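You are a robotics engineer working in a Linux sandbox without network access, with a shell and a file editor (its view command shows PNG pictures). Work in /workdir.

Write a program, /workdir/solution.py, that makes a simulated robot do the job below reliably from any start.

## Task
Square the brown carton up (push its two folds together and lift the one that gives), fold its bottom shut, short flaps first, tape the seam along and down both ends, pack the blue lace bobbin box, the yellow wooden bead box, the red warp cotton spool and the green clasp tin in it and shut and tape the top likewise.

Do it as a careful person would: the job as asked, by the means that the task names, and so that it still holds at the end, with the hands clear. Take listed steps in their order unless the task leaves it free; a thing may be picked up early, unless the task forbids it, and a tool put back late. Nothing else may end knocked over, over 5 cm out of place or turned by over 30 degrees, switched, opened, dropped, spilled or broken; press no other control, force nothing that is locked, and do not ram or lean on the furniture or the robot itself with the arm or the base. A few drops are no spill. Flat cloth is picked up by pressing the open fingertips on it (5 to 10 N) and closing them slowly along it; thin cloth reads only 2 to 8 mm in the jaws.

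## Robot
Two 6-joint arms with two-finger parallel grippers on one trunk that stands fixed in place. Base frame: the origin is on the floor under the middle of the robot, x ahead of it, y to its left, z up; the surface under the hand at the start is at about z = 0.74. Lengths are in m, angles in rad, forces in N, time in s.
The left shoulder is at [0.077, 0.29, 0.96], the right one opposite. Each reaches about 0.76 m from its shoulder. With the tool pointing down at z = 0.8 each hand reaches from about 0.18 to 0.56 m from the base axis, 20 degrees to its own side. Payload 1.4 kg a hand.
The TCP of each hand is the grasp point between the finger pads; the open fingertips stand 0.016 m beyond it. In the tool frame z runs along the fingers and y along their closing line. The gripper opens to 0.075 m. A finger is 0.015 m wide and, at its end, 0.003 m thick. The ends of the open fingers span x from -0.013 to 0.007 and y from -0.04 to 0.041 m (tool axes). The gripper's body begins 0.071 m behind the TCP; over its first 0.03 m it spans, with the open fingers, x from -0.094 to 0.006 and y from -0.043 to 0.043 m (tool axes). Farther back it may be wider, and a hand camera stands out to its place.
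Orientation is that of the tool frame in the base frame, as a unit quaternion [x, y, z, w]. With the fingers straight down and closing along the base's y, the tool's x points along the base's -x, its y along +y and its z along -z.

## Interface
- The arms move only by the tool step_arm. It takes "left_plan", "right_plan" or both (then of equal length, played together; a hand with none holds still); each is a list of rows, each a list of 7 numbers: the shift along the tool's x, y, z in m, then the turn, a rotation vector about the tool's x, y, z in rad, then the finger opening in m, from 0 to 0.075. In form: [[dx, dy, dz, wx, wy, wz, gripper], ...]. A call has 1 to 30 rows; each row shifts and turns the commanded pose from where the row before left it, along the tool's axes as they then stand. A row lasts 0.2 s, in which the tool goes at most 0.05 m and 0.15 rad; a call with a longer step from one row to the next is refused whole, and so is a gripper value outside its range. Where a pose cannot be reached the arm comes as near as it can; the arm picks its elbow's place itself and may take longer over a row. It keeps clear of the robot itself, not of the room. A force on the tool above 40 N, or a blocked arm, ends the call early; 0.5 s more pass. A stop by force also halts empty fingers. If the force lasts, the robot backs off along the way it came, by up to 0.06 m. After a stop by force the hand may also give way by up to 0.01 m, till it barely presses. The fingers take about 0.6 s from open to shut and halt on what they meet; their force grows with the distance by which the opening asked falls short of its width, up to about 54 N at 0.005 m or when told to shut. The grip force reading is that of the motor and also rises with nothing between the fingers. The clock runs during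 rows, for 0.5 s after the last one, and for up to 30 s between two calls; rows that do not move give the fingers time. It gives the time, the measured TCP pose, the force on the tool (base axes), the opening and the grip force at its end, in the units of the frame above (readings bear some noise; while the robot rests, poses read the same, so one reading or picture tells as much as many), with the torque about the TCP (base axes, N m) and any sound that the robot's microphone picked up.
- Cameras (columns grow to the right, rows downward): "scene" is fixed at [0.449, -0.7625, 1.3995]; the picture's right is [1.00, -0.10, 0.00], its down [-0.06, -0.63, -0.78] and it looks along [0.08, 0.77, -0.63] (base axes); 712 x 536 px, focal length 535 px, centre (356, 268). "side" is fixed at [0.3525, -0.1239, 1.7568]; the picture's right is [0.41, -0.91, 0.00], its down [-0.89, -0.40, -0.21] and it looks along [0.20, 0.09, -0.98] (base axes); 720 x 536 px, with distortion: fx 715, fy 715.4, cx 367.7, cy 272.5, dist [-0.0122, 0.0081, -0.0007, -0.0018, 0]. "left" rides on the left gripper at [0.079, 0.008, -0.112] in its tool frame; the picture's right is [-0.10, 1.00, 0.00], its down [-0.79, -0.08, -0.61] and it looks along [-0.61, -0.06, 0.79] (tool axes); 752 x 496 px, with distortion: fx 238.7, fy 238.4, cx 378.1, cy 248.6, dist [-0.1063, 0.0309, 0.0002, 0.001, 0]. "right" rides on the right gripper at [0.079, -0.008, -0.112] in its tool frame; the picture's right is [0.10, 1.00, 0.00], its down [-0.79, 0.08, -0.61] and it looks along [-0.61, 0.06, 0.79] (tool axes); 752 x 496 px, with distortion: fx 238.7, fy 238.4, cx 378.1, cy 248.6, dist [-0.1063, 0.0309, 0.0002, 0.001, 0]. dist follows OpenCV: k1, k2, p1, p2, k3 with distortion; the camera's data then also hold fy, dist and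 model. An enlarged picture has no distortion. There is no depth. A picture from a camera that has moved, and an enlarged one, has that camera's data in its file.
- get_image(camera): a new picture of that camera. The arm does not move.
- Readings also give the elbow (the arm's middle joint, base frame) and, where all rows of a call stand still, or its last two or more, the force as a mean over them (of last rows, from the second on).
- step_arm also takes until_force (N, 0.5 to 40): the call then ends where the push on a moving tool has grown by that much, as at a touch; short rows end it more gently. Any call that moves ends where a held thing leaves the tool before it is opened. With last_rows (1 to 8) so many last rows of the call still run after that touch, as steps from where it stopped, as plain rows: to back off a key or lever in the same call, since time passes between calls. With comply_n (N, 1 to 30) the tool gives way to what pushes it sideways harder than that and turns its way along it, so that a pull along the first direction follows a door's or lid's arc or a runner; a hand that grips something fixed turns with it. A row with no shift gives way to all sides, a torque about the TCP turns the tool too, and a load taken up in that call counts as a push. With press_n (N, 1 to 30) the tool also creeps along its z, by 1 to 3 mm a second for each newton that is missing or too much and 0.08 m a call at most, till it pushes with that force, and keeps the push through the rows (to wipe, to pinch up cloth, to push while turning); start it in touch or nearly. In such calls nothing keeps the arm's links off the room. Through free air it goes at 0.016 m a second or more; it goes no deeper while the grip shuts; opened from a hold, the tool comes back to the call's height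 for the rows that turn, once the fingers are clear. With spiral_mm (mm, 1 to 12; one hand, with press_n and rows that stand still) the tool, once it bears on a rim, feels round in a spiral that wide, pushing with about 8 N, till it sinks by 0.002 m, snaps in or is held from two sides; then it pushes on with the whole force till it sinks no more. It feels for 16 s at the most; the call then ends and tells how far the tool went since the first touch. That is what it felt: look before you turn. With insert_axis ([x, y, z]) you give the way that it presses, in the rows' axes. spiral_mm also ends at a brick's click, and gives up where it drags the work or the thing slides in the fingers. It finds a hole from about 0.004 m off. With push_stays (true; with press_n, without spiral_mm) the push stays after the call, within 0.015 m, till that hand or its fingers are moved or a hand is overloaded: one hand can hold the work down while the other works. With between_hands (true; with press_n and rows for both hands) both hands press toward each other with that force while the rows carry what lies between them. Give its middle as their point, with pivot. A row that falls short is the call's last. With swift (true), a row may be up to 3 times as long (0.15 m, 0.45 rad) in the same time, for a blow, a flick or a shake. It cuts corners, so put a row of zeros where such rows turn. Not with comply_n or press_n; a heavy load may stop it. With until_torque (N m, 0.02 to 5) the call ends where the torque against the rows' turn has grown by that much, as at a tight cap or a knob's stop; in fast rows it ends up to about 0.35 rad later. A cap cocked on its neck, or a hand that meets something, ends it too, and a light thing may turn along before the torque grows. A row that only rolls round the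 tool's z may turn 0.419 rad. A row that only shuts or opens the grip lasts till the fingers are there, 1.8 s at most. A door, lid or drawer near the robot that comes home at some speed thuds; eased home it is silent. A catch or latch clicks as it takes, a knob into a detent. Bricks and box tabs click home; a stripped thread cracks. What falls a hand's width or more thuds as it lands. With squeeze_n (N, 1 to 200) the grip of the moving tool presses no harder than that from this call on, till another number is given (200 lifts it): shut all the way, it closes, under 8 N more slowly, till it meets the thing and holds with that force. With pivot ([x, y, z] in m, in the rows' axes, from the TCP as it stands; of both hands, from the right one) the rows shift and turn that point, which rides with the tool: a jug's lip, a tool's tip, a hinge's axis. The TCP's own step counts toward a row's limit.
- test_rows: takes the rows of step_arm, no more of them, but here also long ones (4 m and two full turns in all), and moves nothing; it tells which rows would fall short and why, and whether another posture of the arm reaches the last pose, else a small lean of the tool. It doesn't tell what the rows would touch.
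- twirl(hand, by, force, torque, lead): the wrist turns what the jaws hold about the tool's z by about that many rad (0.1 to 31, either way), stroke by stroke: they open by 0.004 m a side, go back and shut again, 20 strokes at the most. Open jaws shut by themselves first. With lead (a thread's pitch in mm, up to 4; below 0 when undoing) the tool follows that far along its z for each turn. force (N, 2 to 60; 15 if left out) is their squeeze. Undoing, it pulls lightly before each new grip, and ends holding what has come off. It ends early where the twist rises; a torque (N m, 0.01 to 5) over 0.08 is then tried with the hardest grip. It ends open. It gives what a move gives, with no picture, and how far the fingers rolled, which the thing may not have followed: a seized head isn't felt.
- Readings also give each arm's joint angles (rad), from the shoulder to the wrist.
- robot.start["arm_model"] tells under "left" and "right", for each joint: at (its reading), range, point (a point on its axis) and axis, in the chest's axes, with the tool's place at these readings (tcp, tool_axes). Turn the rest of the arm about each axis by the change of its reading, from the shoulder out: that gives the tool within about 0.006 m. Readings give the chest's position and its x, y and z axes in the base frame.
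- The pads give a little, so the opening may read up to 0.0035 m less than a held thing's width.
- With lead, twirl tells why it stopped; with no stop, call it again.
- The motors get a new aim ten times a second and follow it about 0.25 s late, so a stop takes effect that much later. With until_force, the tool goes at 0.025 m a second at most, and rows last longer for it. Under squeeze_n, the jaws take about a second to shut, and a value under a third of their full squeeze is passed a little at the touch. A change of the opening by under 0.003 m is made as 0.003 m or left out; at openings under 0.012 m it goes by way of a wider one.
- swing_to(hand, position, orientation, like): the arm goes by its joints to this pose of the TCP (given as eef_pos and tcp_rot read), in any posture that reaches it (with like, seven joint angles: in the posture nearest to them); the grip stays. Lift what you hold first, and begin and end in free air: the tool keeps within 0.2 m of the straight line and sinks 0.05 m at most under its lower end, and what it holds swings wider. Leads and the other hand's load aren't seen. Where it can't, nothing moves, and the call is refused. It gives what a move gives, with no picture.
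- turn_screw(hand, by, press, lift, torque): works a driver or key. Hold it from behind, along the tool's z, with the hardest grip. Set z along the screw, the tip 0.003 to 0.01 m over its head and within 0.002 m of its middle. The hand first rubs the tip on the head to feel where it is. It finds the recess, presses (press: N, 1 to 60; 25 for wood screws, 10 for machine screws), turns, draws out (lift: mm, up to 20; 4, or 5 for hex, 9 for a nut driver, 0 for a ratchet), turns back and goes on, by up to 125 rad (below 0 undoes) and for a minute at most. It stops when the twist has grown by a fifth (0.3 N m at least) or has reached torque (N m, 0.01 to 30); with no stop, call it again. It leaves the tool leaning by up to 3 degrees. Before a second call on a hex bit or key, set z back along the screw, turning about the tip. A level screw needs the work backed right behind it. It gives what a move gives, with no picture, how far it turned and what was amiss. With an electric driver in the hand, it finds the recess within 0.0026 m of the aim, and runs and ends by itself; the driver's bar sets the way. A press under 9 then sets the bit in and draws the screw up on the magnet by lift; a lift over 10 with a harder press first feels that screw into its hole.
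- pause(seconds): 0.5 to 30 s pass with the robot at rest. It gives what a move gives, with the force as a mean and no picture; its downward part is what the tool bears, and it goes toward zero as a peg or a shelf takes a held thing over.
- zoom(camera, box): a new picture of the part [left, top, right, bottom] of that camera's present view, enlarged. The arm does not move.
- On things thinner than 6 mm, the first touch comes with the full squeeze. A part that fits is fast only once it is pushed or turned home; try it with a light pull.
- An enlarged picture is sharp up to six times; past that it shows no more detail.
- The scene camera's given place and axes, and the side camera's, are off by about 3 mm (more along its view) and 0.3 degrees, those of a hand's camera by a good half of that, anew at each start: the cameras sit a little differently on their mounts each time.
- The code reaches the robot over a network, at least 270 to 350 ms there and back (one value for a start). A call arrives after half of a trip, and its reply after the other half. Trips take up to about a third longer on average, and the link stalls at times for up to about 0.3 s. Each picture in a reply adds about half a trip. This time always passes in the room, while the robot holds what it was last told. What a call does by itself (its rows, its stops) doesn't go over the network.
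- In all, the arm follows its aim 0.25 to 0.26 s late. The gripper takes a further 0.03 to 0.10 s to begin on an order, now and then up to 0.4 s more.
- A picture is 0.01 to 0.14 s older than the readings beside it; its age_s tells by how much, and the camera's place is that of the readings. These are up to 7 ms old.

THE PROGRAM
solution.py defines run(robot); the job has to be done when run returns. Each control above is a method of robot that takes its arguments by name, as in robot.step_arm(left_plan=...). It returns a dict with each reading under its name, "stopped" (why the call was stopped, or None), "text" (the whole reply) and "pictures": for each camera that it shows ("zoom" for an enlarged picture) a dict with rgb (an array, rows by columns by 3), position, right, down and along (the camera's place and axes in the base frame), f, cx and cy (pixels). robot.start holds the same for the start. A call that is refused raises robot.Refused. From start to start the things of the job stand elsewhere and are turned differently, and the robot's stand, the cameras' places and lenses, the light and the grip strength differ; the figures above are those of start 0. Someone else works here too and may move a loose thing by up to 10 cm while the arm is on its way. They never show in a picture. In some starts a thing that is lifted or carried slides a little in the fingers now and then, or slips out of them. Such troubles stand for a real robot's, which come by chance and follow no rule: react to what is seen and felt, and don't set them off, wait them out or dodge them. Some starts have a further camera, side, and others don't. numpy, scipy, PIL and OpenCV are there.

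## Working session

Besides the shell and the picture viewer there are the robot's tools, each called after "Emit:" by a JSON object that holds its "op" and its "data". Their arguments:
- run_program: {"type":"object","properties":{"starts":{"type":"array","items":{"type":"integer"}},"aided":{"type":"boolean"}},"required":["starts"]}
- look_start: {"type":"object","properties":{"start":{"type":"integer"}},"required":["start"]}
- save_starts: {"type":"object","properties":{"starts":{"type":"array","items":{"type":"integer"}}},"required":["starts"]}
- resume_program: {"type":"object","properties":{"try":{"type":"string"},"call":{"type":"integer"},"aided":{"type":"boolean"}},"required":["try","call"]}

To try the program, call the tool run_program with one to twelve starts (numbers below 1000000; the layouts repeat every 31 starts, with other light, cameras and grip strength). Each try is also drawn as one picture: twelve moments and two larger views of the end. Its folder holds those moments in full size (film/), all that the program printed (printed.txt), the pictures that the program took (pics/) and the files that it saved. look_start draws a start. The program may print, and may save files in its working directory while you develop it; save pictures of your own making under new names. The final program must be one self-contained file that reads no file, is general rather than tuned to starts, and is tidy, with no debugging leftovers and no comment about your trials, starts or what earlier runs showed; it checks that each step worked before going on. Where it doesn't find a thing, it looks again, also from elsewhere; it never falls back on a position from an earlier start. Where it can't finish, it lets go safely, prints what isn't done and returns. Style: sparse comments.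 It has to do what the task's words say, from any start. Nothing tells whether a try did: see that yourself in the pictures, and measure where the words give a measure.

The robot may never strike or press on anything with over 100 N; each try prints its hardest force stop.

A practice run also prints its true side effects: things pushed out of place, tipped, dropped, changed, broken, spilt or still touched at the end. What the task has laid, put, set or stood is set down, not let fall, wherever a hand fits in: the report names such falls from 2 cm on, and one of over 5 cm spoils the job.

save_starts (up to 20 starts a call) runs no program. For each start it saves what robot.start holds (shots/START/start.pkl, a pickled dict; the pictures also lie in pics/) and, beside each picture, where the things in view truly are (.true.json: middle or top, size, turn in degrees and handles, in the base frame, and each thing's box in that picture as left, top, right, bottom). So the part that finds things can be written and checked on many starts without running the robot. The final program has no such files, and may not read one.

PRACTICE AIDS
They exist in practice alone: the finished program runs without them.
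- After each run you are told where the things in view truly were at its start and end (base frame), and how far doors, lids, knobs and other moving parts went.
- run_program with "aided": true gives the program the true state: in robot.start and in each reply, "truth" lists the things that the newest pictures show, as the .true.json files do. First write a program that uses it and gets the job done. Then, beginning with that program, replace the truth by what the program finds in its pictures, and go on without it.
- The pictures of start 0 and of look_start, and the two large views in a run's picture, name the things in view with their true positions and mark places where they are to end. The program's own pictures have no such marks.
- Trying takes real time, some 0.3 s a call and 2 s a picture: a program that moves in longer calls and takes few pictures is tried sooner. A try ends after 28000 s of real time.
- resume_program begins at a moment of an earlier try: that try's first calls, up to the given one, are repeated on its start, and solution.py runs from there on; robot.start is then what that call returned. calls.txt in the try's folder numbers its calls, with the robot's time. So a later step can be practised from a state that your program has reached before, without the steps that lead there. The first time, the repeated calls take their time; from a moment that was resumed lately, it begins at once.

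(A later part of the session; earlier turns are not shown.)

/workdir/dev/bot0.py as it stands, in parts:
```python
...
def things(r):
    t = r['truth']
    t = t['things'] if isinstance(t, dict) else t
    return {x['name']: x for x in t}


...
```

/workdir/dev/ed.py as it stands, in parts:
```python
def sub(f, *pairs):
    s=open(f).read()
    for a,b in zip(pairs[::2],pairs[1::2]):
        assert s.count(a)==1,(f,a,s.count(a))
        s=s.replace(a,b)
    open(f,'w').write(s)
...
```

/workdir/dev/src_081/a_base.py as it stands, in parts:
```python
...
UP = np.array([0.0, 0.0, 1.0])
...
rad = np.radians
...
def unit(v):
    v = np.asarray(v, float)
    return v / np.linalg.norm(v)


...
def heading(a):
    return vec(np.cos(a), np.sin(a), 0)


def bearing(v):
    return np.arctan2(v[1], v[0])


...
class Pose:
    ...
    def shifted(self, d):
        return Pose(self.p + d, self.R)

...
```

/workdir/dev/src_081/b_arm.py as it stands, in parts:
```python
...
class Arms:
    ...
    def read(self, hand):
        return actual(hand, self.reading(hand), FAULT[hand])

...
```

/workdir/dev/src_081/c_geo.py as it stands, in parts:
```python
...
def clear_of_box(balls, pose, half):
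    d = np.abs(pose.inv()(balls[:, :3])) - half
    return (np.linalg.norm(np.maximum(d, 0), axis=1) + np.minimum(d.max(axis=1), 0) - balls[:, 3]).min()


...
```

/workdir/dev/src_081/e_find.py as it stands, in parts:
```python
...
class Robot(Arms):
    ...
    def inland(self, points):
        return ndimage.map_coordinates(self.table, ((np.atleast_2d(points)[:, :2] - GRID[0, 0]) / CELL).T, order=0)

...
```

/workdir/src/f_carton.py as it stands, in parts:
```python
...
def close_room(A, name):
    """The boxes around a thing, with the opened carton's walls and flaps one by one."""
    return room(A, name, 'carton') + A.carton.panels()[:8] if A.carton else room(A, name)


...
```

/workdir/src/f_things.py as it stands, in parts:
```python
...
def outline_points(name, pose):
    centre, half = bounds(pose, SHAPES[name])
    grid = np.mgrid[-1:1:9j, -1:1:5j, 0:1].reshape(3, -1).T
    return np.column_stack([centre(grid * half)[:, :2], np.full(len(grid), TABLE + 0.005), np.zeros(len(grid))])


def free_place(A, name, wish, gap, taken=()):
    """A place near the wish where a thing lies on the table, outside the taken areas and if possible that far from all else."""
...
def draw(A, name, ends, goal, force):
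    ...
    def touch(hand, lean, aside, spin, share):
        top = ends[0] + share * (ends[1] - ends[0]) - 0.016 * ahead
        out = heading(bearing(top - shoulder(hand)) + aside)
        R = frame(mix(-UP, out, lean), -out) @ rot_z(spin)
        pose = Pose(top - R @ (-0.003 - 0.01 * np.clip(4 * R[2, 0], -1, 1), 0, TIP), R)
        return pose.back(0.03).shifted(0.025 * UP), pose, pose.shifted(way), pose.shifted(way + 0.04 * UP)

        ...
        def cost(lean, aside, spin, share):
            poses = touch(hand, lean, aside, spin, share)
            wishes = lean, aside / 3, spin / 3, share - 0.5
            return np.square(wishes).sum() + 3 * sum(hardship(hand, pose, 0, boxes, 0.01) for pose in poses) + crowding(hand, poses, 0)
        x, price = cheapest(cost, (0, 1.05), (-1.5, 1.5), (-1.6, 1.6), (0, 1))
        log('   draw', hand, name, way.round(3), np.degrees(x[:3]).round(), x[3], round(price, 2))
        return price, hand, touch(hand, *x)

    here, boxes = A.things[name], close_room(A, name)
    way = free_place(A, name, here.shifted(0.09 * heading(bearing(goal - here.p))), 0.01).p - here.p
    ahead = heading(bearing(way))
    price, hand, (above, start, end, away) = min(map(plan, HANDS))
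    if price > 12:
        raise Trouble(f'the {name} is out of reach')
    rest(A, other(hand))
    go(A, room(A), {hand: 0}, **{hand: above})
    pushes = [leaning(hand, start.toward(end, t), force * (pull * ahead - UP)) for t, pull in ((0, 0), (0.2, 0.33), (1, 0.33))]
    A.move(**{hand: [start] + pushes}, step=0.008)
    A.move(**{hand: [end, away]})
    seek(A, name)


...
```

Emit:
{"op": "run_program", "data": {"starts": [106,3,34], "aided": true}}

```text
start 106: the program ran to its end; ended at 528 s after 202 calls; force stops 0; side effects: none; picture: runs/083_start106/film.png
truly, at the start (base frame, m): blue lace bobbin box middle [0.739, 0.235, 0.754], turned -136.0 degrees; brown carton inside top [0.44, -0.012, 0.813], turned -96.0 degrees; yellow wooden bead box middle [0.546, 0.379, 0.758], turned 141.0 degrees; red warp cotton spool middle [0.361, 0.244, 0.761], turned 152.0 degrees; green clasp tin middle [0.569, 0.167, 0.757], turned -127.0 degrees; brown carton front bottom flap middle [0.399, -0.008, 0.741], turned to 0.0 degrees (shut 90.0, open 0.0); brown carton left bottom flap middle [0.406, 0.022, 0.747], turned to 0.0 degrees (shut 90.0, open 0.0); brown carton back bottom flap middle [0.385, -0.147, 0.75], turned to 0.0 degrees (shut 90.0, open 0.0); brown carton right bottom flap middle [0.386, -0.177, 0.744], turned to -0.0 degrees (shut 90.0, open 0.0); brown carton left wall middle [0.487, 0.014, 0.747], turned to 2.0 degrees (shut 90.0, open 0.0); brown carton back wall middle [0.47, -0.155, 0.75], turned to 178.0 degrees (shut 90.0, open 0.0); brown carton right wall middle [0.467, -0.185, 0.744], turned to 2.0 degrees (shut 90.0, open 0.0); brown carton left top flap middle [0.569, 0.006, 0.747], turned to 0.0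 degrees (shut 90.0, open 0.0); brown carton front top flap middle [0.569, -0.025, 0.741], turned to 0.0 degrees (shut 90.0, open 0.0); brown carton back top flap middle [0.555, -0.164, 0.75], turned to 0.0 degrees (shut 90.0, open 0.0); brown carton right top flap middle [0.549, -0.193, 0.744], turned to -0.0 degrees (shut 90.0, open 0.0)
truly, at the end (base frame, m): brown carton middle [0.484, -0.016, 0.741], turned -96.0 degrees; blue lace bobbin box middle [0.459, 0.195, 0.754], turned 0.0 degrees; brown carton inside top [0.44, -0.012, 0.813], turned -96.0 degrees; yellow wooden bead box middle [0.55, 0.382, 0.758], turned 148.0 degrees; red warp cotton spool middle [0.361, 0.244, 0.761], turned 152.0 degrees; green clasp tin middle [0.762, 0.161, 0.758], turned -157.0 degrees; brown carton left bottom flap middle [0.406, 0.022, 0.747], turned to 0.0 degrees (shut 90.0, open 0.0); brown carton left wall middle [0.487, 0.014, 0.747], turned to 2.0 degrees (shut 90.0, open 0.0); brown carton front bottom flap middle [0.399, -0.008, 0.741], turned to 0.0 degrees (shut 90.0, open 0.0); brown carton left top flap middle [0.569, 0.006, 0.747], turned to 0.0 degrees (shut 90.0, open 0.0); brown carton right bottom flap middle [0.386, -0.177, 0.744], turned to -0.0 degrees (shut 90.0, open 0.0); brown carton back bottom flap middle [0.385, -0.147, 0.75], turned to 0.0 degrees (shut 90.0, open 0.0); brown carton front top flap middle [0.569, -0.025, 0.741], turned to 0.0 degrees (shut 90.0, open 0.0); brown carton back wall middle [0.47, -0.155, 0.75], turned to 178.0 degrees (shut 90.0, open 0.0); red tape gun middle [0.528, -0.422, 0.769], turned -8.0 degrees; brown carton back top flap middle [0.555, -0.164, 0.75], turned to 0.0 degrees (shut 90.0, open 0.0)
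truly, parts that move: brown carton front bottom flap turns from 90 (shut) to 0 (open) degrees: 0 at the start, 0 to 0 on the way, 0 at the end; brown carton left bottom flap turns from 90 (shut) to 0 (open) degrees: 0 at the start, 0 to 0 on the way, 0 at the end; brown carton back bottom flap turns from 90 (shut) to 0 (open) degrees: 0 at the start, 0 to 0 on the way, 0 at the end; brown carton right bottom flap turns from 90 (shut) to 0 (open) degrees: -0 at the start, -0 to -0 on the way, -0 at the end; brown carton left wall turns from 90 (shut) to 0 (open) degrees: 2 at the start, 2 to 2 on the way, 2 at the end; brown carton back wall turns from 90 (shut) to 0 (open) degrees: 178 at the start, 178 to 178 on the way, 178 at the end; brown carton right wall turns from 90 (shut) to 0 (open) degrees: 2 at the start, 2 to 2 on the way, 2 at the end; brown carton left top flap turns from 90 (shut) to 0 (open) degrees: 0 at the start, 0 to 0 on the way, 0 at the end
Setback: the blue lace bobbin box has moved

start 3: the program ran to its end; ended at 605 s after 213 calls; force stops 0; side effects: none; picture: runs/083_start3/film.png
truly, at the start (base frame, m): blue lace bobbin box middle [0.412, 0.129, 0.754], turned -137.0 degrees; brown carton inside top [0.444, -0.07, 0.813], turned -75.0 degrees; yellow wooden bead box middle [0.701, 0.038, 0.758], turned 40.0 degrees; red warp cotton spool middle [0.557, 0.111, 0.761], turned -31.0 degrees; green clasp tin middle [0.503, 0.245, 0.757], turned -32.0 degrees; brown carton back bottom flap middle [0.44, -0.216, 0.75], turned to 0.0 degrees (shut 90.0, open 0.0); brown carton front bottom flap middle [0.404, -0.081, 0.741], turned to 0.0 degrees (shut 90.0, open 0.0); brown carton left bottom flap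 middle [0.4, -0.051, 0.747], turned to 0.0 degrees (shut 90.0, open 0.0); brown carton right bottom flap middle [0.452, -0.244, 0.744], turned to -0.0 degrees (shut 90.0, open 0.0); brown carton back wall middle [0.523, -0.194, 0.75], turned to 178.0 degrees (shut 90.0, open 0.0); brown carton left wall middle [0.479, -0.029, 0.747], turned to 2.0 degrees (shut 90.0, open 0.0); brown carton right wall middle [0.531, -0.223, 0.744], turned to 2.0 degrees (shut 90.0, open 0.0); brown carton back top flap middle [0.606, -0.172, 0.75], turned to 0.0 degrees (shut 90.0, open 0.0); brown carton front top flap middle [0.569, -0.036, 0.741], turned to 0.0 degrees (shut 90.0, open 0.0); brown carton left top flap middle [0.558, -0.008, 0.747], turned to 0.0 degrees (shut 90.0, open 0.0); brown carton right top flap middle [0.61, -0.202, 0.744], turned to -0.0 degrees (shut 90.0, open 0.0)
truly, at the end (base frame, m): brown carton middle [0.487, -0.059, 0.741], turned -75.0 degrees; blue lace bobbin box middle [0.412, 0.129, 0.754], turned -137.0 degrees; brown carton inside top [0.444, -0.07, 0.813], turned -75.0 degrees; yellow wooden bead box middle [0.405, 0.229, 0.765], turned 1.0 degrees; red warp cotton spool middle [0.473, 0.188, 0.761], turned -38.0 degrees; green clasp tin middle [0.503, 0.245, 0.757], turned -32.0 degrees; brown carton back bottom flap middle [0.44, -0.216, 0.75], turned to 0.0 degrees (shut 90.0, open 0.0); brown carton right bottom flap middle [0.452, -0.244, 0.744], turned to -0.0 degrees (shut 90.0, open 0.0); brown carton left wall middle [0.479, -0.029, 0.747], turned to 2.0 degrees (shut 90.0, open 0.0); brown carton left top flap middle [0.558, -0.008, 0.747], turned to 0.0 degrees (shut 90.0, open 0.0); brown carton back wall middle [0.523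, -0.194, 0.75], turned to 178.0 degrees (shut 90.0, open 0.0); brown carton right wall middle [0.531, -0.223, 0.744], turned to 2.0 degrees (shut 90.0, open 0.0); brown carton left bottom flap middle [0.4, -0.051, 0.747], turned to 0.0 degrees (shut 90.0, open 0.0); brown carton front bottom flap middle [0.404, -0.081, 0.741], turned to 0.0 degrees (shut 90.0, open 0.0); brown carton front top flap middle [0.569, -0.036, 0.741], turned to 0.0 degrees (shut 90.0, open 0.0); brown carton right top flap middle [0.61, -0.202, 0.744], turned to -0.0 degrees (shut 90.0, open 0.0)
truly, parts that move: brown carton back bottom flap turns from 90 (shut) to 0 (open) degrees: 0 at the start, 0 to 0 on the way, 0 at the end; brown carton front bottom flap turns from 90 (shut) to 0 (open) degrees: 0 at the start, 0 to 0 on the way, 0 at the end; brown carton left bottom flap turns from 90 (shut) to 0 (open) degrees: 0 at the start, 0 to 0 on the way, 0 at the end; brown carton right bottom flap turns from 90 (shut) to 0 (open) degrees: -0 at the start, -0 to -0 on the way, -0 at the end; brown carton back wall turns from 90 (shut) to 0 (open) degrees: 178 at the start, 178 to 178 on the way, 178 at the end; brown carton left wall turns from 90 (shut) to 0 (open) degrees: 2 at the start, 2 to 2 on the way, 2 at the end; brown carton right wall turns from 90 (shut) to 0 (open) degrees: 2 at the start, 2 to 2 on the way, 2 at the end; brown carton back top flap turns from 90 (shut) to 0 (open) degrees: 0 at the start, 0 to 0 on the way, 0 at the end

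start 34: the program crashed; ended at 169 s after 62 calls; force stops 0; side effects: none; picture: runs/083_start34/film.png
truly, at the start (base frame, m): brown carton middle [0.487, -0.059, 0.741], turned -75.0 degrees; blue lace bobbin box middle [0.412, 0.129, 0.754], turned -137.0 degrees; brown carton inside top [0.444, -0.07, 0.813], turned -75.0 degrees; yellow wooden bead box middle [0.701, 0.038, 0.758], turned 40.0 degrees; red warp cotton spool middle [0.557, 0.111, 0.761], turned -31.0 degrees; green clasp tin middle [0.503, 0.245, 0.757], turned -32.0 degrees; brown carton left bottom flap middle [0.4, -0.051, 0.747], turned to 0.0 degrees (shut 90.0, open 0.0); brown carton front bottom flap middle [0.404, -0.081, 0.741], turned to 0.0 degrees (shut 90.0, open 0.0); brown carton back bottom flap middle [0.44, -0.216, 0.75], turned to 0.0 degrees (shut 90.0, open 0.0); brown carton left wall middle [0.479, -0.029, 0.747], turned to 2.0 degrees (shut 90.0, open 0.0); brown carton right bottom flap middle [0.452, -0.244, 0.744], turned to -0.0 degrees (shut 90.0, open 0.0); brown carton back wall middle [0.523, -0.194, 0.75], turned to 178.0 degrees (shut 90.0, open 0.0); brown carton right wall middle [0.531, -0.223, 0.744], turned to 2.0 degrees (shut 90.0, open 0.0); brown carton left top flap middle [0.558, -0.008, 0.747], turned to 0.0 degrees (shut 90.0, open 0.0); brown carton front top flap middle [0.569, -0.036, 0.741], turned to 0.0 degrees (shut 90.0, open 0.0); brown carton back top flap middle [0.606, -0.172, 0.75], turned to 0.0 degrees (shut 90.0, open 0.0)
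truly, at the end (base frame, m): brown carton middle [0.487, -0.059, 0.741], turned -75.0 degrees; blue lace bobbin box middle [0.412, 0.129, 0.754], turned -137.0 degrees; brown carton inside top [0.444, -0.07, 0.813], turned -75.0 degrees; yellow wooden bead box middle [0.43, 0.212, 0.758], turned 9.0 degrees; red warp cotton spool middle [0.515, 0.135, 0.761], turned 15.0 degrees; green clasp tin middle [0.503, 0.245, 0.757], turned -32.0 degrees; brown carton left wall middle [0.479, -0.029, 0.747], turned to 2.0 degrees (shut 90.0, open 0.0); brown carton left top flap middle [0.558, -0.008, 0.747], turned to 0.0 degrees (shut 90.0, open 0.0); brown carton left bottom flap middle [0.4, -0.051, 0.747], turned to 0.0 degrees (shut 90.0, open 0.0); brown carton back bottom flap middle [0.44, -0.216, 0.75], turned to 0.0 degrees (shut 90.0, open 0.0); brown carton right bottom flap middle [0.452, -0.244, 0.744], turned to -0.0 degrees (shut 90.0, open 0.0); brown carton front top flap middle [0.569, -0.036, 0.741], turned to 0.0 degrees (shut 90.0, open 0.0); brown carton front bottom flap middle [0.404, -0.081, 0.741], turned to 0.0 degrees (shut 90.0, open 0.0); brown carton back wall middle [0.523, -0.194, 0.75], turned to 178.0 degrees (shut 90.0, open 0.0); brown carton right wall middle [0.531, -0.223, 0.744], turned to 2.0 degrees (shut 90.0, open 0.0); brown carton right top flap middle [0.61, -0.202, 0.744], turned to -0.0 degrees (shut 90.0, open 0.0)
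truly, parts that move: brown carton left bottom flap turns from 90 (shut) to 0 (open) degrees: 0 at the start, 0 to 0 on the way, 0 at the end; brown carton front bottom flap turns from 90 (shut) to 0 (open) degrees: 0 at the start, 0 to 0 on the way, 0 at the end; brown carton back bottom flap turns from 90 (shut) to 0 (open) degrees: 0 at the start, 0 to 0 on the way, 0 at the end; brown carton left wall turns from 90 (shut) to 0 (open) degrees: 2 at the start, 2 to 2 on the way, 2 at the end; brown carton right bottom flap turns from 90 (shut) to 0 (open) degrees: -0 at the start, -0 to -0 on the way, -0 at the end; brown carton back wall turns from 90 (shut) to 0 (open) degrees: 178 at the start, 178 to 178 on the way, 178 at the end; brown carton right wall turns from 90 (shut) to 0 (open) degrees: 2 at the start, 2 to 2 on the way, 2 at the end; brown carton left top flap turns from 90 (shut) to 0 (open) degrees: 0 at the start, 0 to 0 on the way, 0 at the end
.p[1], yaw)))
                                     ~~~~~~~~~~^^^^^^^^^^^^^^^^^^^^^^^^^^^^^^^^^^^^^^^^^^^^^^^^^^^
  File "solution.py", line 1298, in plan_shift
    x, price = cheapest(cost, (-np.pi, np.pi), (-0.5, 1.05), (-0.4 * loose, 0.4 * loose), (width + 0.012, min(OPEN, width + 0.03)),
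               ~~~~~~~~^^^^^^^^^^^^^^^^^^^^^^^^^^^^^^^^^^^^^^^^^^^^^^^^^^^^^^^^^^^^^^^^^^^^^^^^^^^^^^^^^^^^^^^^^^^^^^^^^^^^^^^^^^^^
                        (0.008, 0.02), (-np.pi, np.pi))
                        ^^^^^^^^^^^^^^^^^^^^^^^^^^^^^^^
  File "solution.py", line 68, in cheapest
    found = differential_evolution(lambda x: cost(*x), bounds, popsize=9, maxiter=30, tol=0.02, seed=0, polish=False)
    return fun(*args, **kwargs)
    ret = solver.solve()
    self._calculate_population_energies(
    ~~~~~~~~~~~~~~~~~~~~~~~~~~~~~~~~~~~^
        self.population[self.feasible]))
        ^^^^^^^^^^^^^^^^^^^^^^^^^^^^^^^
    calc_energies = list(
        self._mapwrapper(self.func, parameters_pop[0:S])
    )
    return self.f(x, *self.args)
           ~~~~~~^^^^^^^^^^^^^^^
  File "solution.py", line 68, in <lambda>
    found = differential_evolution(lambda x: cost(*x), bounds, popsize=9, maxiter=30, tol=0.02, seed=0, polish=False)
                                             ~~~~^^^^
  File "solution.py", line 1292, in cost
    start, pick, _, put = way(spin, pitch, side, opening, depth, swing)
                          ~~~^^^^^^^^^^^^^^^^^^^^^^^^^^^^^^^^^^^^^^^^^^
  File "solution.py", line 1287, in way
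    start = A.things[name].turned(UP, spin if name in ROUND else np.pi * round(spin / np.pi))
            ~~~~~~~~^^^^^^
KeyError: 'yellow wooden bead box'
```

```bash
cd /workdir/runs; for s in 106 3 34; do echo "=== $s"; grep -E "STEP|SETBACK|LETGO|   draw left|   plan left|   is |   far |   find (blue|yellow)|out of reach|route" 083_start$s/log.txt | tail -n +4 | sed -e 's/blue lace bobbin box/blue/; s/yellow wooden bead box/yellow/' | tr -s ' ' | cut -c1-110; done
```

```text
=== 106
==== STEP stage ('blue',) 31.5
 plan left blue [0.74 0.24] [0.46 0.2 ] [ 53. -17. 2.] [0.0524 0.008 ] 5.53
 draw left blue [-0.089 0.003 0. ] [ 44. -17. 73.] 0.3027896373987722 0.82
 find blue [0.6594 0.2428 0.751 ] 1 0.79 114
 plan left blue [0.66 0.24] [0.46 0.2 ] [38. -3. 1.] [0.054 0.01 ] 0.5
 is blue [0.462 0.2013 0.0154] ([0.456, 0.198, 0.754], -179.0, 0)
==== STEP away ('blue',) 113.5
 plan left blue [0.46 0.2 ] [0.53 0.2 ] [ 13. 0. -134.] [0.0694 0.0134] 1.94
 draw left blue [0.03 0.03 0. ] [ 0. 0. -0.] 0.4997809500551802 0.0
 find blue [ 0.5272 0.2255 -2.105 ] 1 0.77 104
 draw left blue [0.105 0.03 0. ] [23. -1. 6.] 0.4892342179708896 0.16
 find blue [0.6341 0.2557 1.0307] 1 0.66 87
 far blue [0.6341 0.2557 1.0307] ([0.629, 0.252, 0.754], -121.0, 0)
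==== STEP stage ('blue',) 178.5
 plan left blue [0.63 0.26] [0.46 0.2 ] [-9. 7. 4.] [0.0556 0.0106] 0.5
 is blue [0.4655 0.2007 0.0726] ([0.462, 0.196, 0.754], 4.0, 0)
==== STEP away ('blue',) 215.2
 plan left blue [0.47 0.2 ] [0.53 0.3 ] [ 0. 0. -0.] [0.0562 0.015 ] 0.02
 draw left blue [ 0.105 -0.015 0. ] [16. 2. -4.] 0.5020561292925679 0.08
 find blue [0.6039 0.2874 2.2773] 1 0.69 103
 draw left blue [0.09 0. 0. ] [ 31. 16. -43.] 0.48873944152471904 0.37
 find blue [0.6975 0.2871 2.2815] 1 0.68 102
 far blue [0.6975 0.2871 2.2815] ([0.693, 0.284, 0.754], -49.0, 0)
==== STEP stage ('blue',) 278.0
 plan left blue [0.7 0.29] [0.46 0.2 ] [40. 10. 2.] [0.0531 0.008 ] 1.43
 is blue [0.4686 0.2007 0.0222] ([0.463, 0.198, 0.754], 2.0, 0)
==== STEP away ('blue',) 309.5
 plan left blue [0.47 0.2 ] [0.53 0.1 ] [ 13. 0. -179.] [0.0559 0.0135] 0.1
 draw left blue [0.135 0. 0. ] [25. -6. 15.] 0.513082744240674 0.2
 find blue [0.6326 0.1776 1.4982] 1 0.68 83
 draw left blue [0.09 0. 0. ] [ 45. -3. -10.] 0.45726376858398377 0.73
 find blue [0.7229 0.1751 1.474 ] 1 0.67 86
 far blue [0.7229 0.1751 1.474 ] ([0.718, 0.172, 0.754], -95.0, 0)
==== STEP stage ('blue',) 375.7
 plan left blue [0.72 0.18] [0.46 0.2 ] [20. 23. 2.] [0.0524 0.0085] 41.7
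 draw left blue [-0.09 0.009 0. ] [ 45. -13. 67.] 0.5532797614737784 0.77
 find blue [ 0.6965 0.1825 -1.6741] 1 0.63 86
 plan left blue [0.7 0.18] [0.46 0.2 ] [ 0. -23. -0.] [0.0526 0.0081] 12.44
 draw left blue [-0.06 0.007 0. ] [ 37. -16. 65.] 0.47554851896438405 0.58
 find blue [0.6399 0.189 1.4854] 1 0.61 85
 plan left blue [0.64 0.19] [0.46 0.2 ] [16. 16. -0.] [0.0527 0.008 ] 1.92
 find blue [0.6391 0.1864 1.4824] 1 0.57 76
!!SETBACK stage the blue has moved
 plan left blue [0.64 0.19] [0.46 0.2 ] [21. 16. -5.] [0.052 0.0081] 2.08
 draw left blue [-0.12 0.007 0. ] [ 26. -19. 52.] 0.48827694210607 0.31
 find blue [0.4793 0.1866 1.8284] 1 0.72 79
 plan left blue [0.48 0.19] [0.46 0.2 ] [ 0. 0. -0.] [0.0683 0.0149] 0.02
 is blue [ 0.4633 0.1989 -0.0009] ([0.459, 0.195, 0.754], 0.0, 0)
=== 3
==== STEP stage ('yellow',) 32.5
 plan left yellow [0.71 0.04] [0.42 0.23] [-29. 23. 57.] [0.0661 0.0092] 35.02
 draw left yellow [-0.075 0.05 0. ] [ 55. -13. 72.] 0.5008931658685138 1.1
 find yellow [ 0.6384 0.0827 -2.4468] 1 0.9 124
 plan left yellow [0.64 0.08] [0.42 0.23] [ 42. -14. 4.] [0.0622 0.0081] 2.12
 draw left yellow [-0.105 0.095 0. ] [ 32. -17. 67.] 0.5020806293100364 0.48
 find yellow [ 0.5373 0.175 -2.4374] 1 0.84 76
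 plan left yellow [0.54 0.17] [0.42 0.23] [-2. -9. -0.] [0.062 0.0169] 1.9
 is yellow [0.4186 0.2342 0.0031] ([0.414, 0.231, 0.758], 1.0, 0)
==== STEP away ('yellow',) 148.5
 plan left yellow [0.42 0.23] [0.53 0.2 ] [16. -0. 19.] [0.0622 0.0186] 0.38
 draw left yellow [0.09 0. 0. ] [ 30. -12. 46.] 0.4767237792377735 0.35
 find yellow [ 0.6611 0.2001 -2.1 ] 1 0.85 112
 draw left yellow [0.09 0. 0. ] [ 47. -13. 67.] 0.5058437224902529 0.82
 find yellow [0.6629 0.2033 1.1575] 1 0.83 115
 far yellow [0.6629 0.2033 1.1575] ([0.657, 0.202, 0.758], 66.0, 0)
==== STEP stage ('yellow',) 216.6
 plan left yellow [0.66 0.2 ] [0.42 0.23] [ 31. -21. 0.] [0.0708 0.0081] 2.1
 draw left yellow [-0.089 0.01 0. ] [ 33. -14. 57.] 0.501942933959978 0.45
 find yellow [ 0.5786 0.2118 -2.003 ] 1 0.88 123
 plan left yellow [0.58 0.21] [0.42 0.23] [27. -3. -3.] [0.0623 0.0173] 0.24
 is yellow [ 0.4198 0.2331 -0.0425] ([0.414, 0.231, 0.758], -2.0, 0)
==== STEP away ('yellow',) 279.1
 plan left yellow [0.42 0.23] [0.53 0.3 ] [ -8. -0. 165.] [0.0622 0.0174] 0.22
 draw left yellow [0.09 0. 0. ] [17. 3. -6.] 0.4893090147651455 0.09
 find yellow [0.5922 0.3451 2.3059] 1 0.8 90
 draw left yellow [0.09 0. 0. ] [ 32. 15. -46.] 0.4841750542296471 0.39
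 find yellow [0.6845 0.3481 2.3013] 1 0.83 109
 far yellow [0.6845 0.3481 2.3013] ([0.679, 0.346, 0.758], -49.0, 0)
==== STEP stage ('yellow',) 345.6
 plan left yellow [0.68 0.35] [0.42 0.23] [27. 22. 6.] [0.0718 0.008 ] 2.49
 draw left yellow [-0.082 -0.037 0. ] [ 36. 16. -62.] 0.5374419431762002 0.53
 find yellow [0.6089 0.3167 2.2788] 1 0.84 112
 plan left yellow [0.61 0.32] [0.42 0.23] [24. 2. 0.] [0.067 0.0177] 0.14
 is yellow [ 0.4193 0.2316 -0.018 ] ([0.414, 0.23, 0.758], 0.0, 0)
==== STEP away ('yellow',) 405.7
 plan left yellow [0.42 0.23] [0.53 0.1 ] [ 19. 0. -38.] [0.0737 0.0184] 1.42
 draw left yellow [0.09 0. 0. ] [ 45. 16. -73.] 0.46237514426203646 0.8
 find yellow [ 0.728 0.1002 -1.6515] 1 0.85 114
 draw left yellow [0.075 0.045 0. ] [60. -7. 91.] 0.4857325017358862 5.84
 find yellow [0.7907 0.1364 1.1578] 1 0.87 112
 far yellow [0.7907 0.1364 1.1578] ([0.785, 0.136, 0.758], -114.0, 0)
==== STEP stage ('yellow',) 479.5
 plan left yellow [0.79 0.14] [0.42 0.23] [-10. 23. 5.] [0.0685 0.01 ] 263.48
 draw left yellow [-0.087 0.022 0. ] [ 60. 14. -91.] 0.027961698953262337 10.64
 find yellow [0.7222 0.1559 1.1274] 1 0.87 112
 plan left yellow [0.72 0.16] [0.42 0.23] [-12. 23. -13.] [0.0679 0.0106] 52.94
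 draw left yellow [-0.087 0.021 0. ] [ 48. -16. 75.] 0.4417243555939665 0.9
 find yellow [0.6931 0.1705 1.1544] 1 0.58 81
 plan left yellow [0.69 0.17] [0.42 0.23] [-12. 23. -9.] [0.0731 0.0088] 14.92
 draw left yellow [-0.088 0.019 0. ] [ 40. -18. 69.] 0.4815514717950364 0.65
 find yellow [0.6203 0.185 1.1717] 1 0.57 83
 plan left yellow [0.62 0.18] [0.42 0.23] [-8. 14. 1.] [0.0682 0.0138] 0.71
 is yellow [0.416 0.2371 0.0158] ([0.405, 0.229, 0.765], 1.0, 90)
=== 34
==== STEP stage ('yellow',) 30.5
 plan left yellow [0.71 0.04] [0.42 0.23] [ -28. 23. -136.] [0.0706 0.008 ] 36.07
 draw left yellow [-0.075 0.05 0. ] [ 54. -15. 83.] 0.5638034328428255 1.12
 find yellow [ 0.6462 0.0764 -2.4437] 1 0.88 106
 plan left yellow [0.65 0.08] [0.42 0.23] [-9. 22. -3.] [0.0623 0.0092] 5.32
 draw left yellow [-0.089 0.111 0. ] [ 36. -16. 62.] 0.5553047156632637 0.53
 find yellow [ 0.5628 0.1806 -2.4319] 1 0.77 69
 plan left yellow [0.56 0.18] [0.42 0.23] [12. -2. 1.] [0.0742 0.0173] 0.2
 is yellow [0.4199 0.227 0.0297] ([0.414, 0.226, 0.758], 2.0, 0)
==== STEP away ('yellow',) 145.8
 plan left yellow [0.42 0.23] [0.53 0.2 ] [16. 0. 21.] [0.0621 0.0185] 0.43
!!SETBACK away the yellow slipped from the fingers
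```

```bash
cd /workdir/src; python3 - <<'E'
exec(open('/workdir/dev/ed.py').read())
sub('f_things.py', """    here, boxes = A.things[name], close_room(A, name)
    way = free_place(A, name, here.shifted(0.09 * heading(bearing(goal - here.p))), 0.01).p - here.p
    ahead = heading(bearing(way))
""", """    def leeway(way):
        points = np.vstack([outline_points(name, here.shifted(t * way)) for t in (0.5, 1)])
        return min(0.01, np.percentile(A.inland(points), 15), *[clear_of_box(points, *box) for box in boxes])

    here, boxes = A.things[name], close_room(A, name)
    way = max((length * heading(bearing(goal - here.p) + rad(a)) for a in (0, 20, -20, 40, -40, 60, -60) for length in (0.09, 0.06)), key=leeway)
""", "- 0.016 * ahead\n", "- 0.016 * unit(way)\n", "force * (pull * ahead - UP))", "force * (pull * unit(way) - UP))")
E
sed -n '/^def begin/,/^def [a-z]*(/p' dev.py | head -60; awk '/STEP 10/{f=1} f' ../runs/075_start31/log.txt | grep -vE "spots|PIC|TRUE|carton \[" | cut -c1-170 | sed -n 18,52p
```

```text
def begin(robot, packed=None):
    """Returns the robot and a dict of saved variables."""
    if packed is None:
        arms = Robot(Proxy(robot))
        for k, c in robot.start['pictures'].items():
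            CAMS[k] = {**{a: b for a, b in c.items() if a != 'rgb'}, 'shape': c['rgb'].shape[:2]}
        return arms, {}
    n, state, cams, truth, saved = loads(zlib.decompress(base64.b64decode(packed)))
    arms = Robot.__new__(Robot)
    arms.carton = None; arms.heard = ''; arms.held = {}; arms.packed = {}; arms.doubts = []; arms.home = None; arms.table = None; arms.sink = 0.0
    arms.__dict__.update(state); FAULT.update(state['fault'])
    arms.robot, arms.state = Proxy(robot, n), robot.start
    if arms.carton: c = arms.carton; arms.carton = Carton(c.pose, c.skew, c.upper, c.lower)
    arms.robot.truth = truth
    CAMS.update(cams)
    return arms, saved


def dumps(x):
#352 t617 l [389 52 837] e[0 -0 -2|-0 0 -0] F[0 0 -2] o70.3 
   spot yellow wooden bead box [0.405  0.055  0.1358] [0.4034 0.053  0.1202] 0.88 75 ([0.403, 0.053, 0.758], 7.0, 0)
#354 t620 l [353 289 971] e[2 -0 -1|0 0 0] F[3 -0 1] o70.3 
   pack yellow wooden bead box [47. 20.  2.  0.] [ 0.0104 -0.1436 -0.0132  0.0445] 0.51
#355 t627 r [369 48 845] e[0 -1 3|0 -0 0] F[-0 -1 2] o74.7 
   spot yellow wooden bead box [0.4034 0.053  0.1202] [0.3859 0.0491 0.1289] 0.25 20 ([0.385, 0.004, 0.758], 8.0, 0)
#357 t630 r [352 -291 972] e[1 -2 1|-0 0 -0] F[2 -0 1] o74.7 
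#358 t632 l [284 138 989] e[-1 0 -2|0 0 0] F[3 -2 1] o70.3 
   find yellow wooden bead box [ 0.3746 -0.0238 -2.9935] 0.69 88
!!SETBACK pack the yellow wooden bead box has moved
#363 t636 l [283 138 988] e[-1 -0 -1|-0 0 -0] F[1 -0 0] o75.1 
#364 t637 l [257 157 1056] e[1 -1 -1|-0 -0 -0] F[0 0 -1] o75.1 
#366 t639 r [353 -292 973] e[1 -1 1|0 -0 -0] F[-3 1 -2] o74.7 
#367 t641 r [328 -294 1048] e[1 -1 1|-0 0 -0] F[-0 0 -2] o74.7 
#369 t644 l [372 18 976] e[-1 1 1|0 -0 0] F[-0 1 1] o75.1 
#369 t644 r [292 -255 986] e[0 -0 0|-0 0 -1] F[1 -1 2] o74.7 
   plan left yellow wooden bead box [ 0.37 -0.02] [0.4  0.06] [-22. -21.  31.  34.] [0.0621 0.0158] 62.88
   plan right yellow wooden bead box [ 0.37 -0.02] [0.4  0.06] [ 44.   9. -30.   6.] [0.0745 0.0192] 42.57
#374 t657 l [352 288 971] e[1 -1 -0|-0 -0 -0] F[2 -0 1] o75.1 
   !!route right 2 0.0 [-0.001  0.157]
#375 t661 r [316 -8 814] e[1 2 0|0 -0 -0] F[-1 0 1] o74.7 
   spot yellow wooden bead box [ 0.3746 -0.0238 -2.9935] [ 0.3778 -0.022  -2.9809] 0.71 55 ([0.374, -0.024, 0.758], 9.0, 0)
#377 t662 r [347 -16 785] e[1 -1 -0|-0 0 -0] F[-1 -1 2] o74.7 
#378 t664 r [367 -19 763] e[-3 -0 3|-0 -0 -0] F[-0 -0 2] o74.4 ['stopped in row 4 (right hand): the force on the tool passed its limit at 40 N (the readings are from afte
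!!SETBACK pack an arm was stopped: stopped in row 4 (right hand): the force on the tool passed its limit at 40 N (the readings are from after the stop); the commanded pos
#379 t665 l [352 288 971] e[0 0 0|-0 -0 -0] F[-0 0 -0] o75.1 
#380 t667 l [327 290 1045] e[1 1 -0|-0 -0 0] F[0 0 -2] o75.1 
#382 t669 r [367 -19 763] e[0 -0 0|-0 0 0] F[-1 -0 0] o74.7 
#383 t670 r [326 -10 823] e[1 0 -3|-0 1 0] F[0 0 -2] o74.7 
#385 t676 r [291 -254 986] e[-1 0 -0|0 0 -1] F[1 0 2] o74.7 
#386 t679 l [373 19 976] e[0 2 1|0 0 1] F[-1 0 1] o75.1 
   plan left yellow wooden bead box [ 0.38 -0.02] [0.4  0.06] [ 42.   8. -31.   2.] [0.0731 0.0165] 18.01
   plan right yellow wooden bead box [ 0.38 -0.02] [0.4  0.06] [ 44.   3. -31.  -2.] [0.0744 0.0126] 16.76
#391 t692 l [353 289 972] e[2 -1 1|-0 -0 -0] F[3 -1 2] o75.1 
#392 t696 r [320 -0 822] e[-1 1 1|0 0 0] F[-1 -0 2] o74.7 
```

```bash
cd /workdir/src; ls -la; wc -l *.py; cat build.sh cfg.py x_job.py dev.py
```

```text
total 188
drwxr-xr-x 3 agent agent  4096 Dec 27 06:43 .
drwxr-xr-x 9 agent agent  4096 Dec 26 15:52 ..
-rw-r--r-- 1 agent agent  2868 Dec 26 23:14 a_base.py
-rw-r--r-- 1 agent agent 10096 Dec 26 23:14 b_arm.py
-rwxr-xr-x 1 agent agent   362 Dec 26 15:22 build.sh
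-rw-r--r-- 1 agent agent  5095 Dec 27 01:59 c_geo.py
-rw-r--r-- 1 agent agent    20 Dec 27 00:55 cfg.py
-rw-r--r-- 1 agent agent 14972 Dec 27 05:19 d_eye.py
-rw-r--r-- 1 agent agent  7275 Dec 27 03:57 dev.py
-rw-r--r-- 1 agent agent 12581 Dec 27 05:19 e_find.py
-rw-r--r-- 1 agent agent  8042 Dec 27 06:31 f_carton.py
-rw-r--r-- 1 agent agent  9402 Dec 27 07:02 f_things.py
-rw-r--r-- 1 agent agent  3780 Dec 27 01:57 fake.py
-rw-r--r-- 1 agent agent  4743 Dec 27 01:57 g_square.py
-rw-r--r-- 1 agent agent  5747 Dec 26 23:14 h_fold.py
-rw-r--r-- 1 agent agent  6363 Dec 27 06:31 i_gun.py
-rw-r--r-- 1 agent agent  3278 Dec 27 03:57 i_tape.py
-rw-r--r-- 1 agent agent  5908 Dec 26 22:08 j_turn.py
-rw-r--r-- 1 agent agent  6419 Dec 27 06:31 k_pack.py
-rw-r--r-- 1 agent agent  5070 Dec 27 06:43 l_job.py
-rw-r--r-- 1 agent agent  4176 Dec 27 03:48 lib.py
drwxr-xr-x 2 agent agent  4096 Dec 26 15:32 old
-rw-r--r-- 1 agent agent  2011 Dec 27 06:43 x_draw.py
-rw-r--r-- 1 agent agent  1494 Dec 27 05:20 x_gun.py
-rw-r--r-- 1 agent agent   552 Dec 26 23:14 x_job.py
-rw-r--r-- 1 agent agent   495 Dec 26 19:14 x_t.py
-rw-r--r-- 1 agent agent  2290 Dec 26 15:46 x_t2.py
   127 a_base.py
   223 b_arm.py
   109 c_geo.py
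     1 cfg.py
   300 d_eye.py
   191 dev.py
   218 e_find.py
   153 f_carton.py
   200 f_things.py
    68 fake.py
    98 g_square.py
    90 h_fold.py
   151 i_gun.py
    62 i_tape.py
   125 j_turn.py
   125 k_pack.py
   142 l_job.py
    73 lib.py
    40 x_draw.py
    40 x_gun.py
    18 x_job.py
    12 x_t.py
    38 x_t2.py
  2604 total
#!/bin/bash
# build.sh [-r RUN NAME] files...
cd /workdir/src
CK="CK = None"
if [ "$1" = "-r" ]; then d=$(ls -d /workdir/runs/$2* | head -1); CK="CK = '$(cat $d/ck_$3.txt)'"; echo $(basename $d) $(grep "MARK $3 " $d/log.txt); shift 3; fi
{ cat [a-w]_*.py; for f in "$@"; do cat $f; done; echo; echo "$CK"; } > ../solution.py
python3 -m py_compile ../solution.py
FIRST, LAST = 0, 99


def run(robot):
    A, S = begin(robot, CK)
    for k, (what, *step) in enumerate(JOB):
        if k < FIRST or FIRST == 0 and k <= S.get('k', -1):
            continue
        log('==== STEP', k, what, 't', A.state['time'])
        try:
            insist(A, *step)
        except Stuck as trouble:
            print(f'Not done ({trouble}): ' + '; '.join(s[0] for s in JOB[k:]))
            return
        if k in (5, 12, 14):
            show(A, at=A.carton.middle, size=0.22)
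        mark(A, f's{k}', k=k)
        if k >= LAST:
            return
# ---- dev only
import pickle, base64, zlib
np.set_printoptions(precision=4, suppress=True, linewidth=200)
LOG = open('log.txt', 'w')
REC = []


def log(*a):
    print(*a, file=LOG, flush=True)


class Proxy:
    def __init__(self, robot, n=0):
        self._r = robot
        self.n = n
        self.start = robot.start
        self.Refused = robot.Refused
        self.truth = {}; self.now = {}
        self._take(robot.start)

    def _take(self, r):
        t = r.get('truth')
        if t:
            t = t['things'] if isinstance(t, dict) else t
            self.now = {x['name']: x for x in t}
            self.truth.update(self.now)

    def __getattr__(self, name):
        f = getattr(self._r, name)
        def call(**kw):
            r = f(**kw)
            self.n += 1
            self._take(r)
            return r
        return call


_send = Arms.send


def send(self, track, **options):
    for h, t in track.items():
        ms = [margin(h, [actual(h, p, FAULT[h])]) for p in t]; m = min(ms)
        if m < 0.015:
            k = int(np.argmin(ms))
            log('   !!MARGIN', h, round(np.degrees(m), 1), 'call', self.robot.n + 1, 'row', k, np.round(np.degrees(joints(h, t[k])[0])))
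    n = max(map(len, track.values()))
    at = lambda h, k: actual(h, track[h][k], FAULT[h]) if h in track else self.cmd[h]
    apart = min((clear_of_balls(*[arm_balls(h, at(h, k), self.grip[h]) for h in HANDS]), k) for k in range(n))
    if apart[0] < 0.015:
        log('   !!APART', round(apart[0], 3), 'row', apart[1], 'of', n, 'call', self.robot.n + 1)
    aim = {h: actual(h, t[-1], FAULT[h]) for h, t in track.items()}
    try:
        return _send(self, track, **options)
    finally:
        report(self, track, aim)


def report(self, track, aim):
    REC.append((self.robot.n, {h: (c.p, c.R) for h, c in self.cmd.items()}, {k: v for k, v in self.state.items() if k != 'pictures'}))
    extra = [l[:110] for l in self.state['text'].split('\n') if not l.startswith(('time', 'left_', 'right_', 'chest', 'stops so')) and 'joints allow' not in l]
    for h in track:
        m = self.read(h)
        i = lambda v: ' '.join(f'{x:.0f}' for x in v)
        log(f"#{self.robot.n} t{self.state['time']:.0f} {h[0]} [{i(m.p * 1000)}] e[{i((m.p - aim[h].p) * 1000)}|"
            f"{i(np.degrees(Rot.from_matrix(m.R @ aim[h].R.T).as_rotvec()))}] F[{i(self.force(h))}] o{self.opening(h) * 1000:.1f}", extra or '')
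        extra = None


Arms.send = send


def show(arms, cam='scene', at=None, size=0.2):
    r = arms.robot
    if at is not None:
        c = CAMS[cam]
        q = np.array([c['right'], c['down'], c['along']]) @ (np.asarray(at) - c['position'])
        x, y, w = c['cx'] + c['f'] * q[0] / q[2], c['cy'] + c['f'] * q[1] / q[2], c['f'] * size / q[2]
        H, W = c['shape']
        x, y = np.clip(x, w, W - w), np.clip(y, 0.75 * w, H - 0.75 * w)
        r.zoom(camera=cam, box=[int(x - w), int(y - 0.75 * w), int(x + w), int(y + 0.75 * w)])
    else:
        r.get_image(camera=cam)
    th = getattr(r, 'now', {})
    short = lambda n: ''.join(w[0] for w in n.split()[2:4])
    log(f'   PIC{r.n}', ' '.join(f"{short(n)}={t['now']:.0f}" for n, t in sorted(th.items()) if 'now' in t and 'carton' in n),
        *[f"{n[-6:]}{t['centre']} {t.get('yaw', '')} {t.get('tilt', '')}" for n, t in sorted(th.items()) if n in ('brown carton', 'red tape gun')])
    return th


CAMS = {}


def truth(A):
    t = A.robot.truth
    if 'brown carton left wall' in t and 'brown carton right wall' in t:
        l, r = [vec(*t[f'brown carton {n} wall']['centre']) for n in HANDS]
        short = lambda n: ''.join(w[0] for w in n.split()[2:4])
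        log('   TRUE ', (l + r) / 2, round(np.degrees(bearing(l - r)) - 90), ' '.join(f"{short(n)}={x['now']:.0f}" for n, x in sorted(t.items()) if 'now' in x and 'carton' in n))


def begin(robot, packed=None):
    """Returns the robot and a dict of saved variables."""
    if packed is None:
        arms = Robot(Proxy(robot))
        for k, c in robot.start['pictures'].items():
            CAMS[k] = {**{a: b for a, b in c.items() if a != 'rgb'}, 'shape': c['rgb'].shape[:2]}
        return arms, {}
    n, state, cams, truth, saved = loads(zlib.decompress(base64.b64decode(packed)))
    arms = Robot.__new__(Robot)
    arms.carton = None; arms.heard = ''; arms.held = {}; arms.packed = {}; arms.doubts = []; arms.home = None; arms.table = None; arms.sink = 0.0
    arms.__dict__.update(state); FAULT.update(state['fault'])
    arms.robot, arms.state = Proxy(robot, n), robot.start
    if arms.carton: c = arms.carton; arms.carton = Carton(c.pose, c.skew, c.upper, c.lower)
    arms.robot.truth = truth
    CAMS.update(cams)
    return arms, saved


def dumps(x):
    import io
    class P(pickle.Pickler):
        def persistent_id(self, o):
            if isinstance(o, type) and globals().get(o.__name__) is o:
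                return o.__name__
    f = io.BytesIO(); P(f, protocol=2).dump(x)
    return f.getvalue()


def loads(b):
    import io
    class U(pickle.Unpickler):
        def persistent_load(self, name):
            return globals()[name]
    return U(io.BytesIO(b)).load()


def mark(arms, name, **saved):
    if not REC or REC[-1][0] != arms.robot.n:
        arms.move(right=arms.cmd['right'])
    arms.fault = dict(FAULT)
    data = (arms.robot.n, {k: v for k, v in arms.__dict__.items() if k not in ('robot', 'state')}, CAMS, arms.robot.truth, saved)
    open(f'ck_{name}.txt', 'w').write(base64.b64encode(zlib.compress(dumps(data))).decode())
    pickle.dump(REC, open('rec.pkl', 'wb'))
    log(f'== MARK {name} call {arms.robot.n}')



_view = Robot.view
VIEWS = []


def view(self, camera, pic):
    v = _view(self, camera, pic)
    VIEWS.append((self.robot.n, camera, {k: x for k, x in self.state.items() if k not in ('pictures', 'truth', 'arm_model')},
                  {k: x for k, x in pic.items() if k != 'rgb'}, v.pose.p, v.pose.R, v.balls, dict(self.robot.now)))
    pickle.dump(VIEWS, open('views.pkl', 'wb'))
    return v


Robot.view = view

FAKE = False


def where(A, cam=None, **k):
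    G = A.carton.pose.inv() * A.read('right') * WORK_GRIP.inv()
    msg = f"   roller {np.round(G.p * 1000)} lean {np.degrees(np.arctan2(-G.R[1, 0], -G.R[2, 0])):.0f} side {np.degrees(np.arcsin(G.R[0, 0])):.0f} yaw {np.degrees(np.arcsin(G.R[1, 2])):.0f}"
    if cam:
        th = show(A, cam, **k)
        if 'red tape gun' in th:
            c = A.carton.pose.inv()(th['red tape gun']['centre'])
            msg += f" true-est centre {np.round((c - G((-0.1415, 0.0505, 0))) * 1000)}"
    log(msg)


def true_box(A):
    t = A.robot.now
    g = lambda n: vec(*t[n]['centre']) if n in t else None
    l, r, f, b = g('brown carton left wall'), g('brown carton right wall'), g('brown carton'), g('brown carton back wall')
    c = (l + r) / 2 if l is not None and r is not None else (f + b) / 2 if b is not None and f is not None else None
    if c is None or f is None:
        return log('   BOX ?', l, r, f, b)
    x = unit(c - f)
    log('   BOX', c, 'roll', round(np.degrees(np.arctan2(-x[2], np.hypot(x[0], x[1])))), 'left', l, 'right', r)


def true_of(A, name):
    t = A.robot.now.get({'gun': 'red tape gun'}.get(name, name))
    return t and (t['centre'], t.get('yaw'), t.get('tilt'))
WATCH = False
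```

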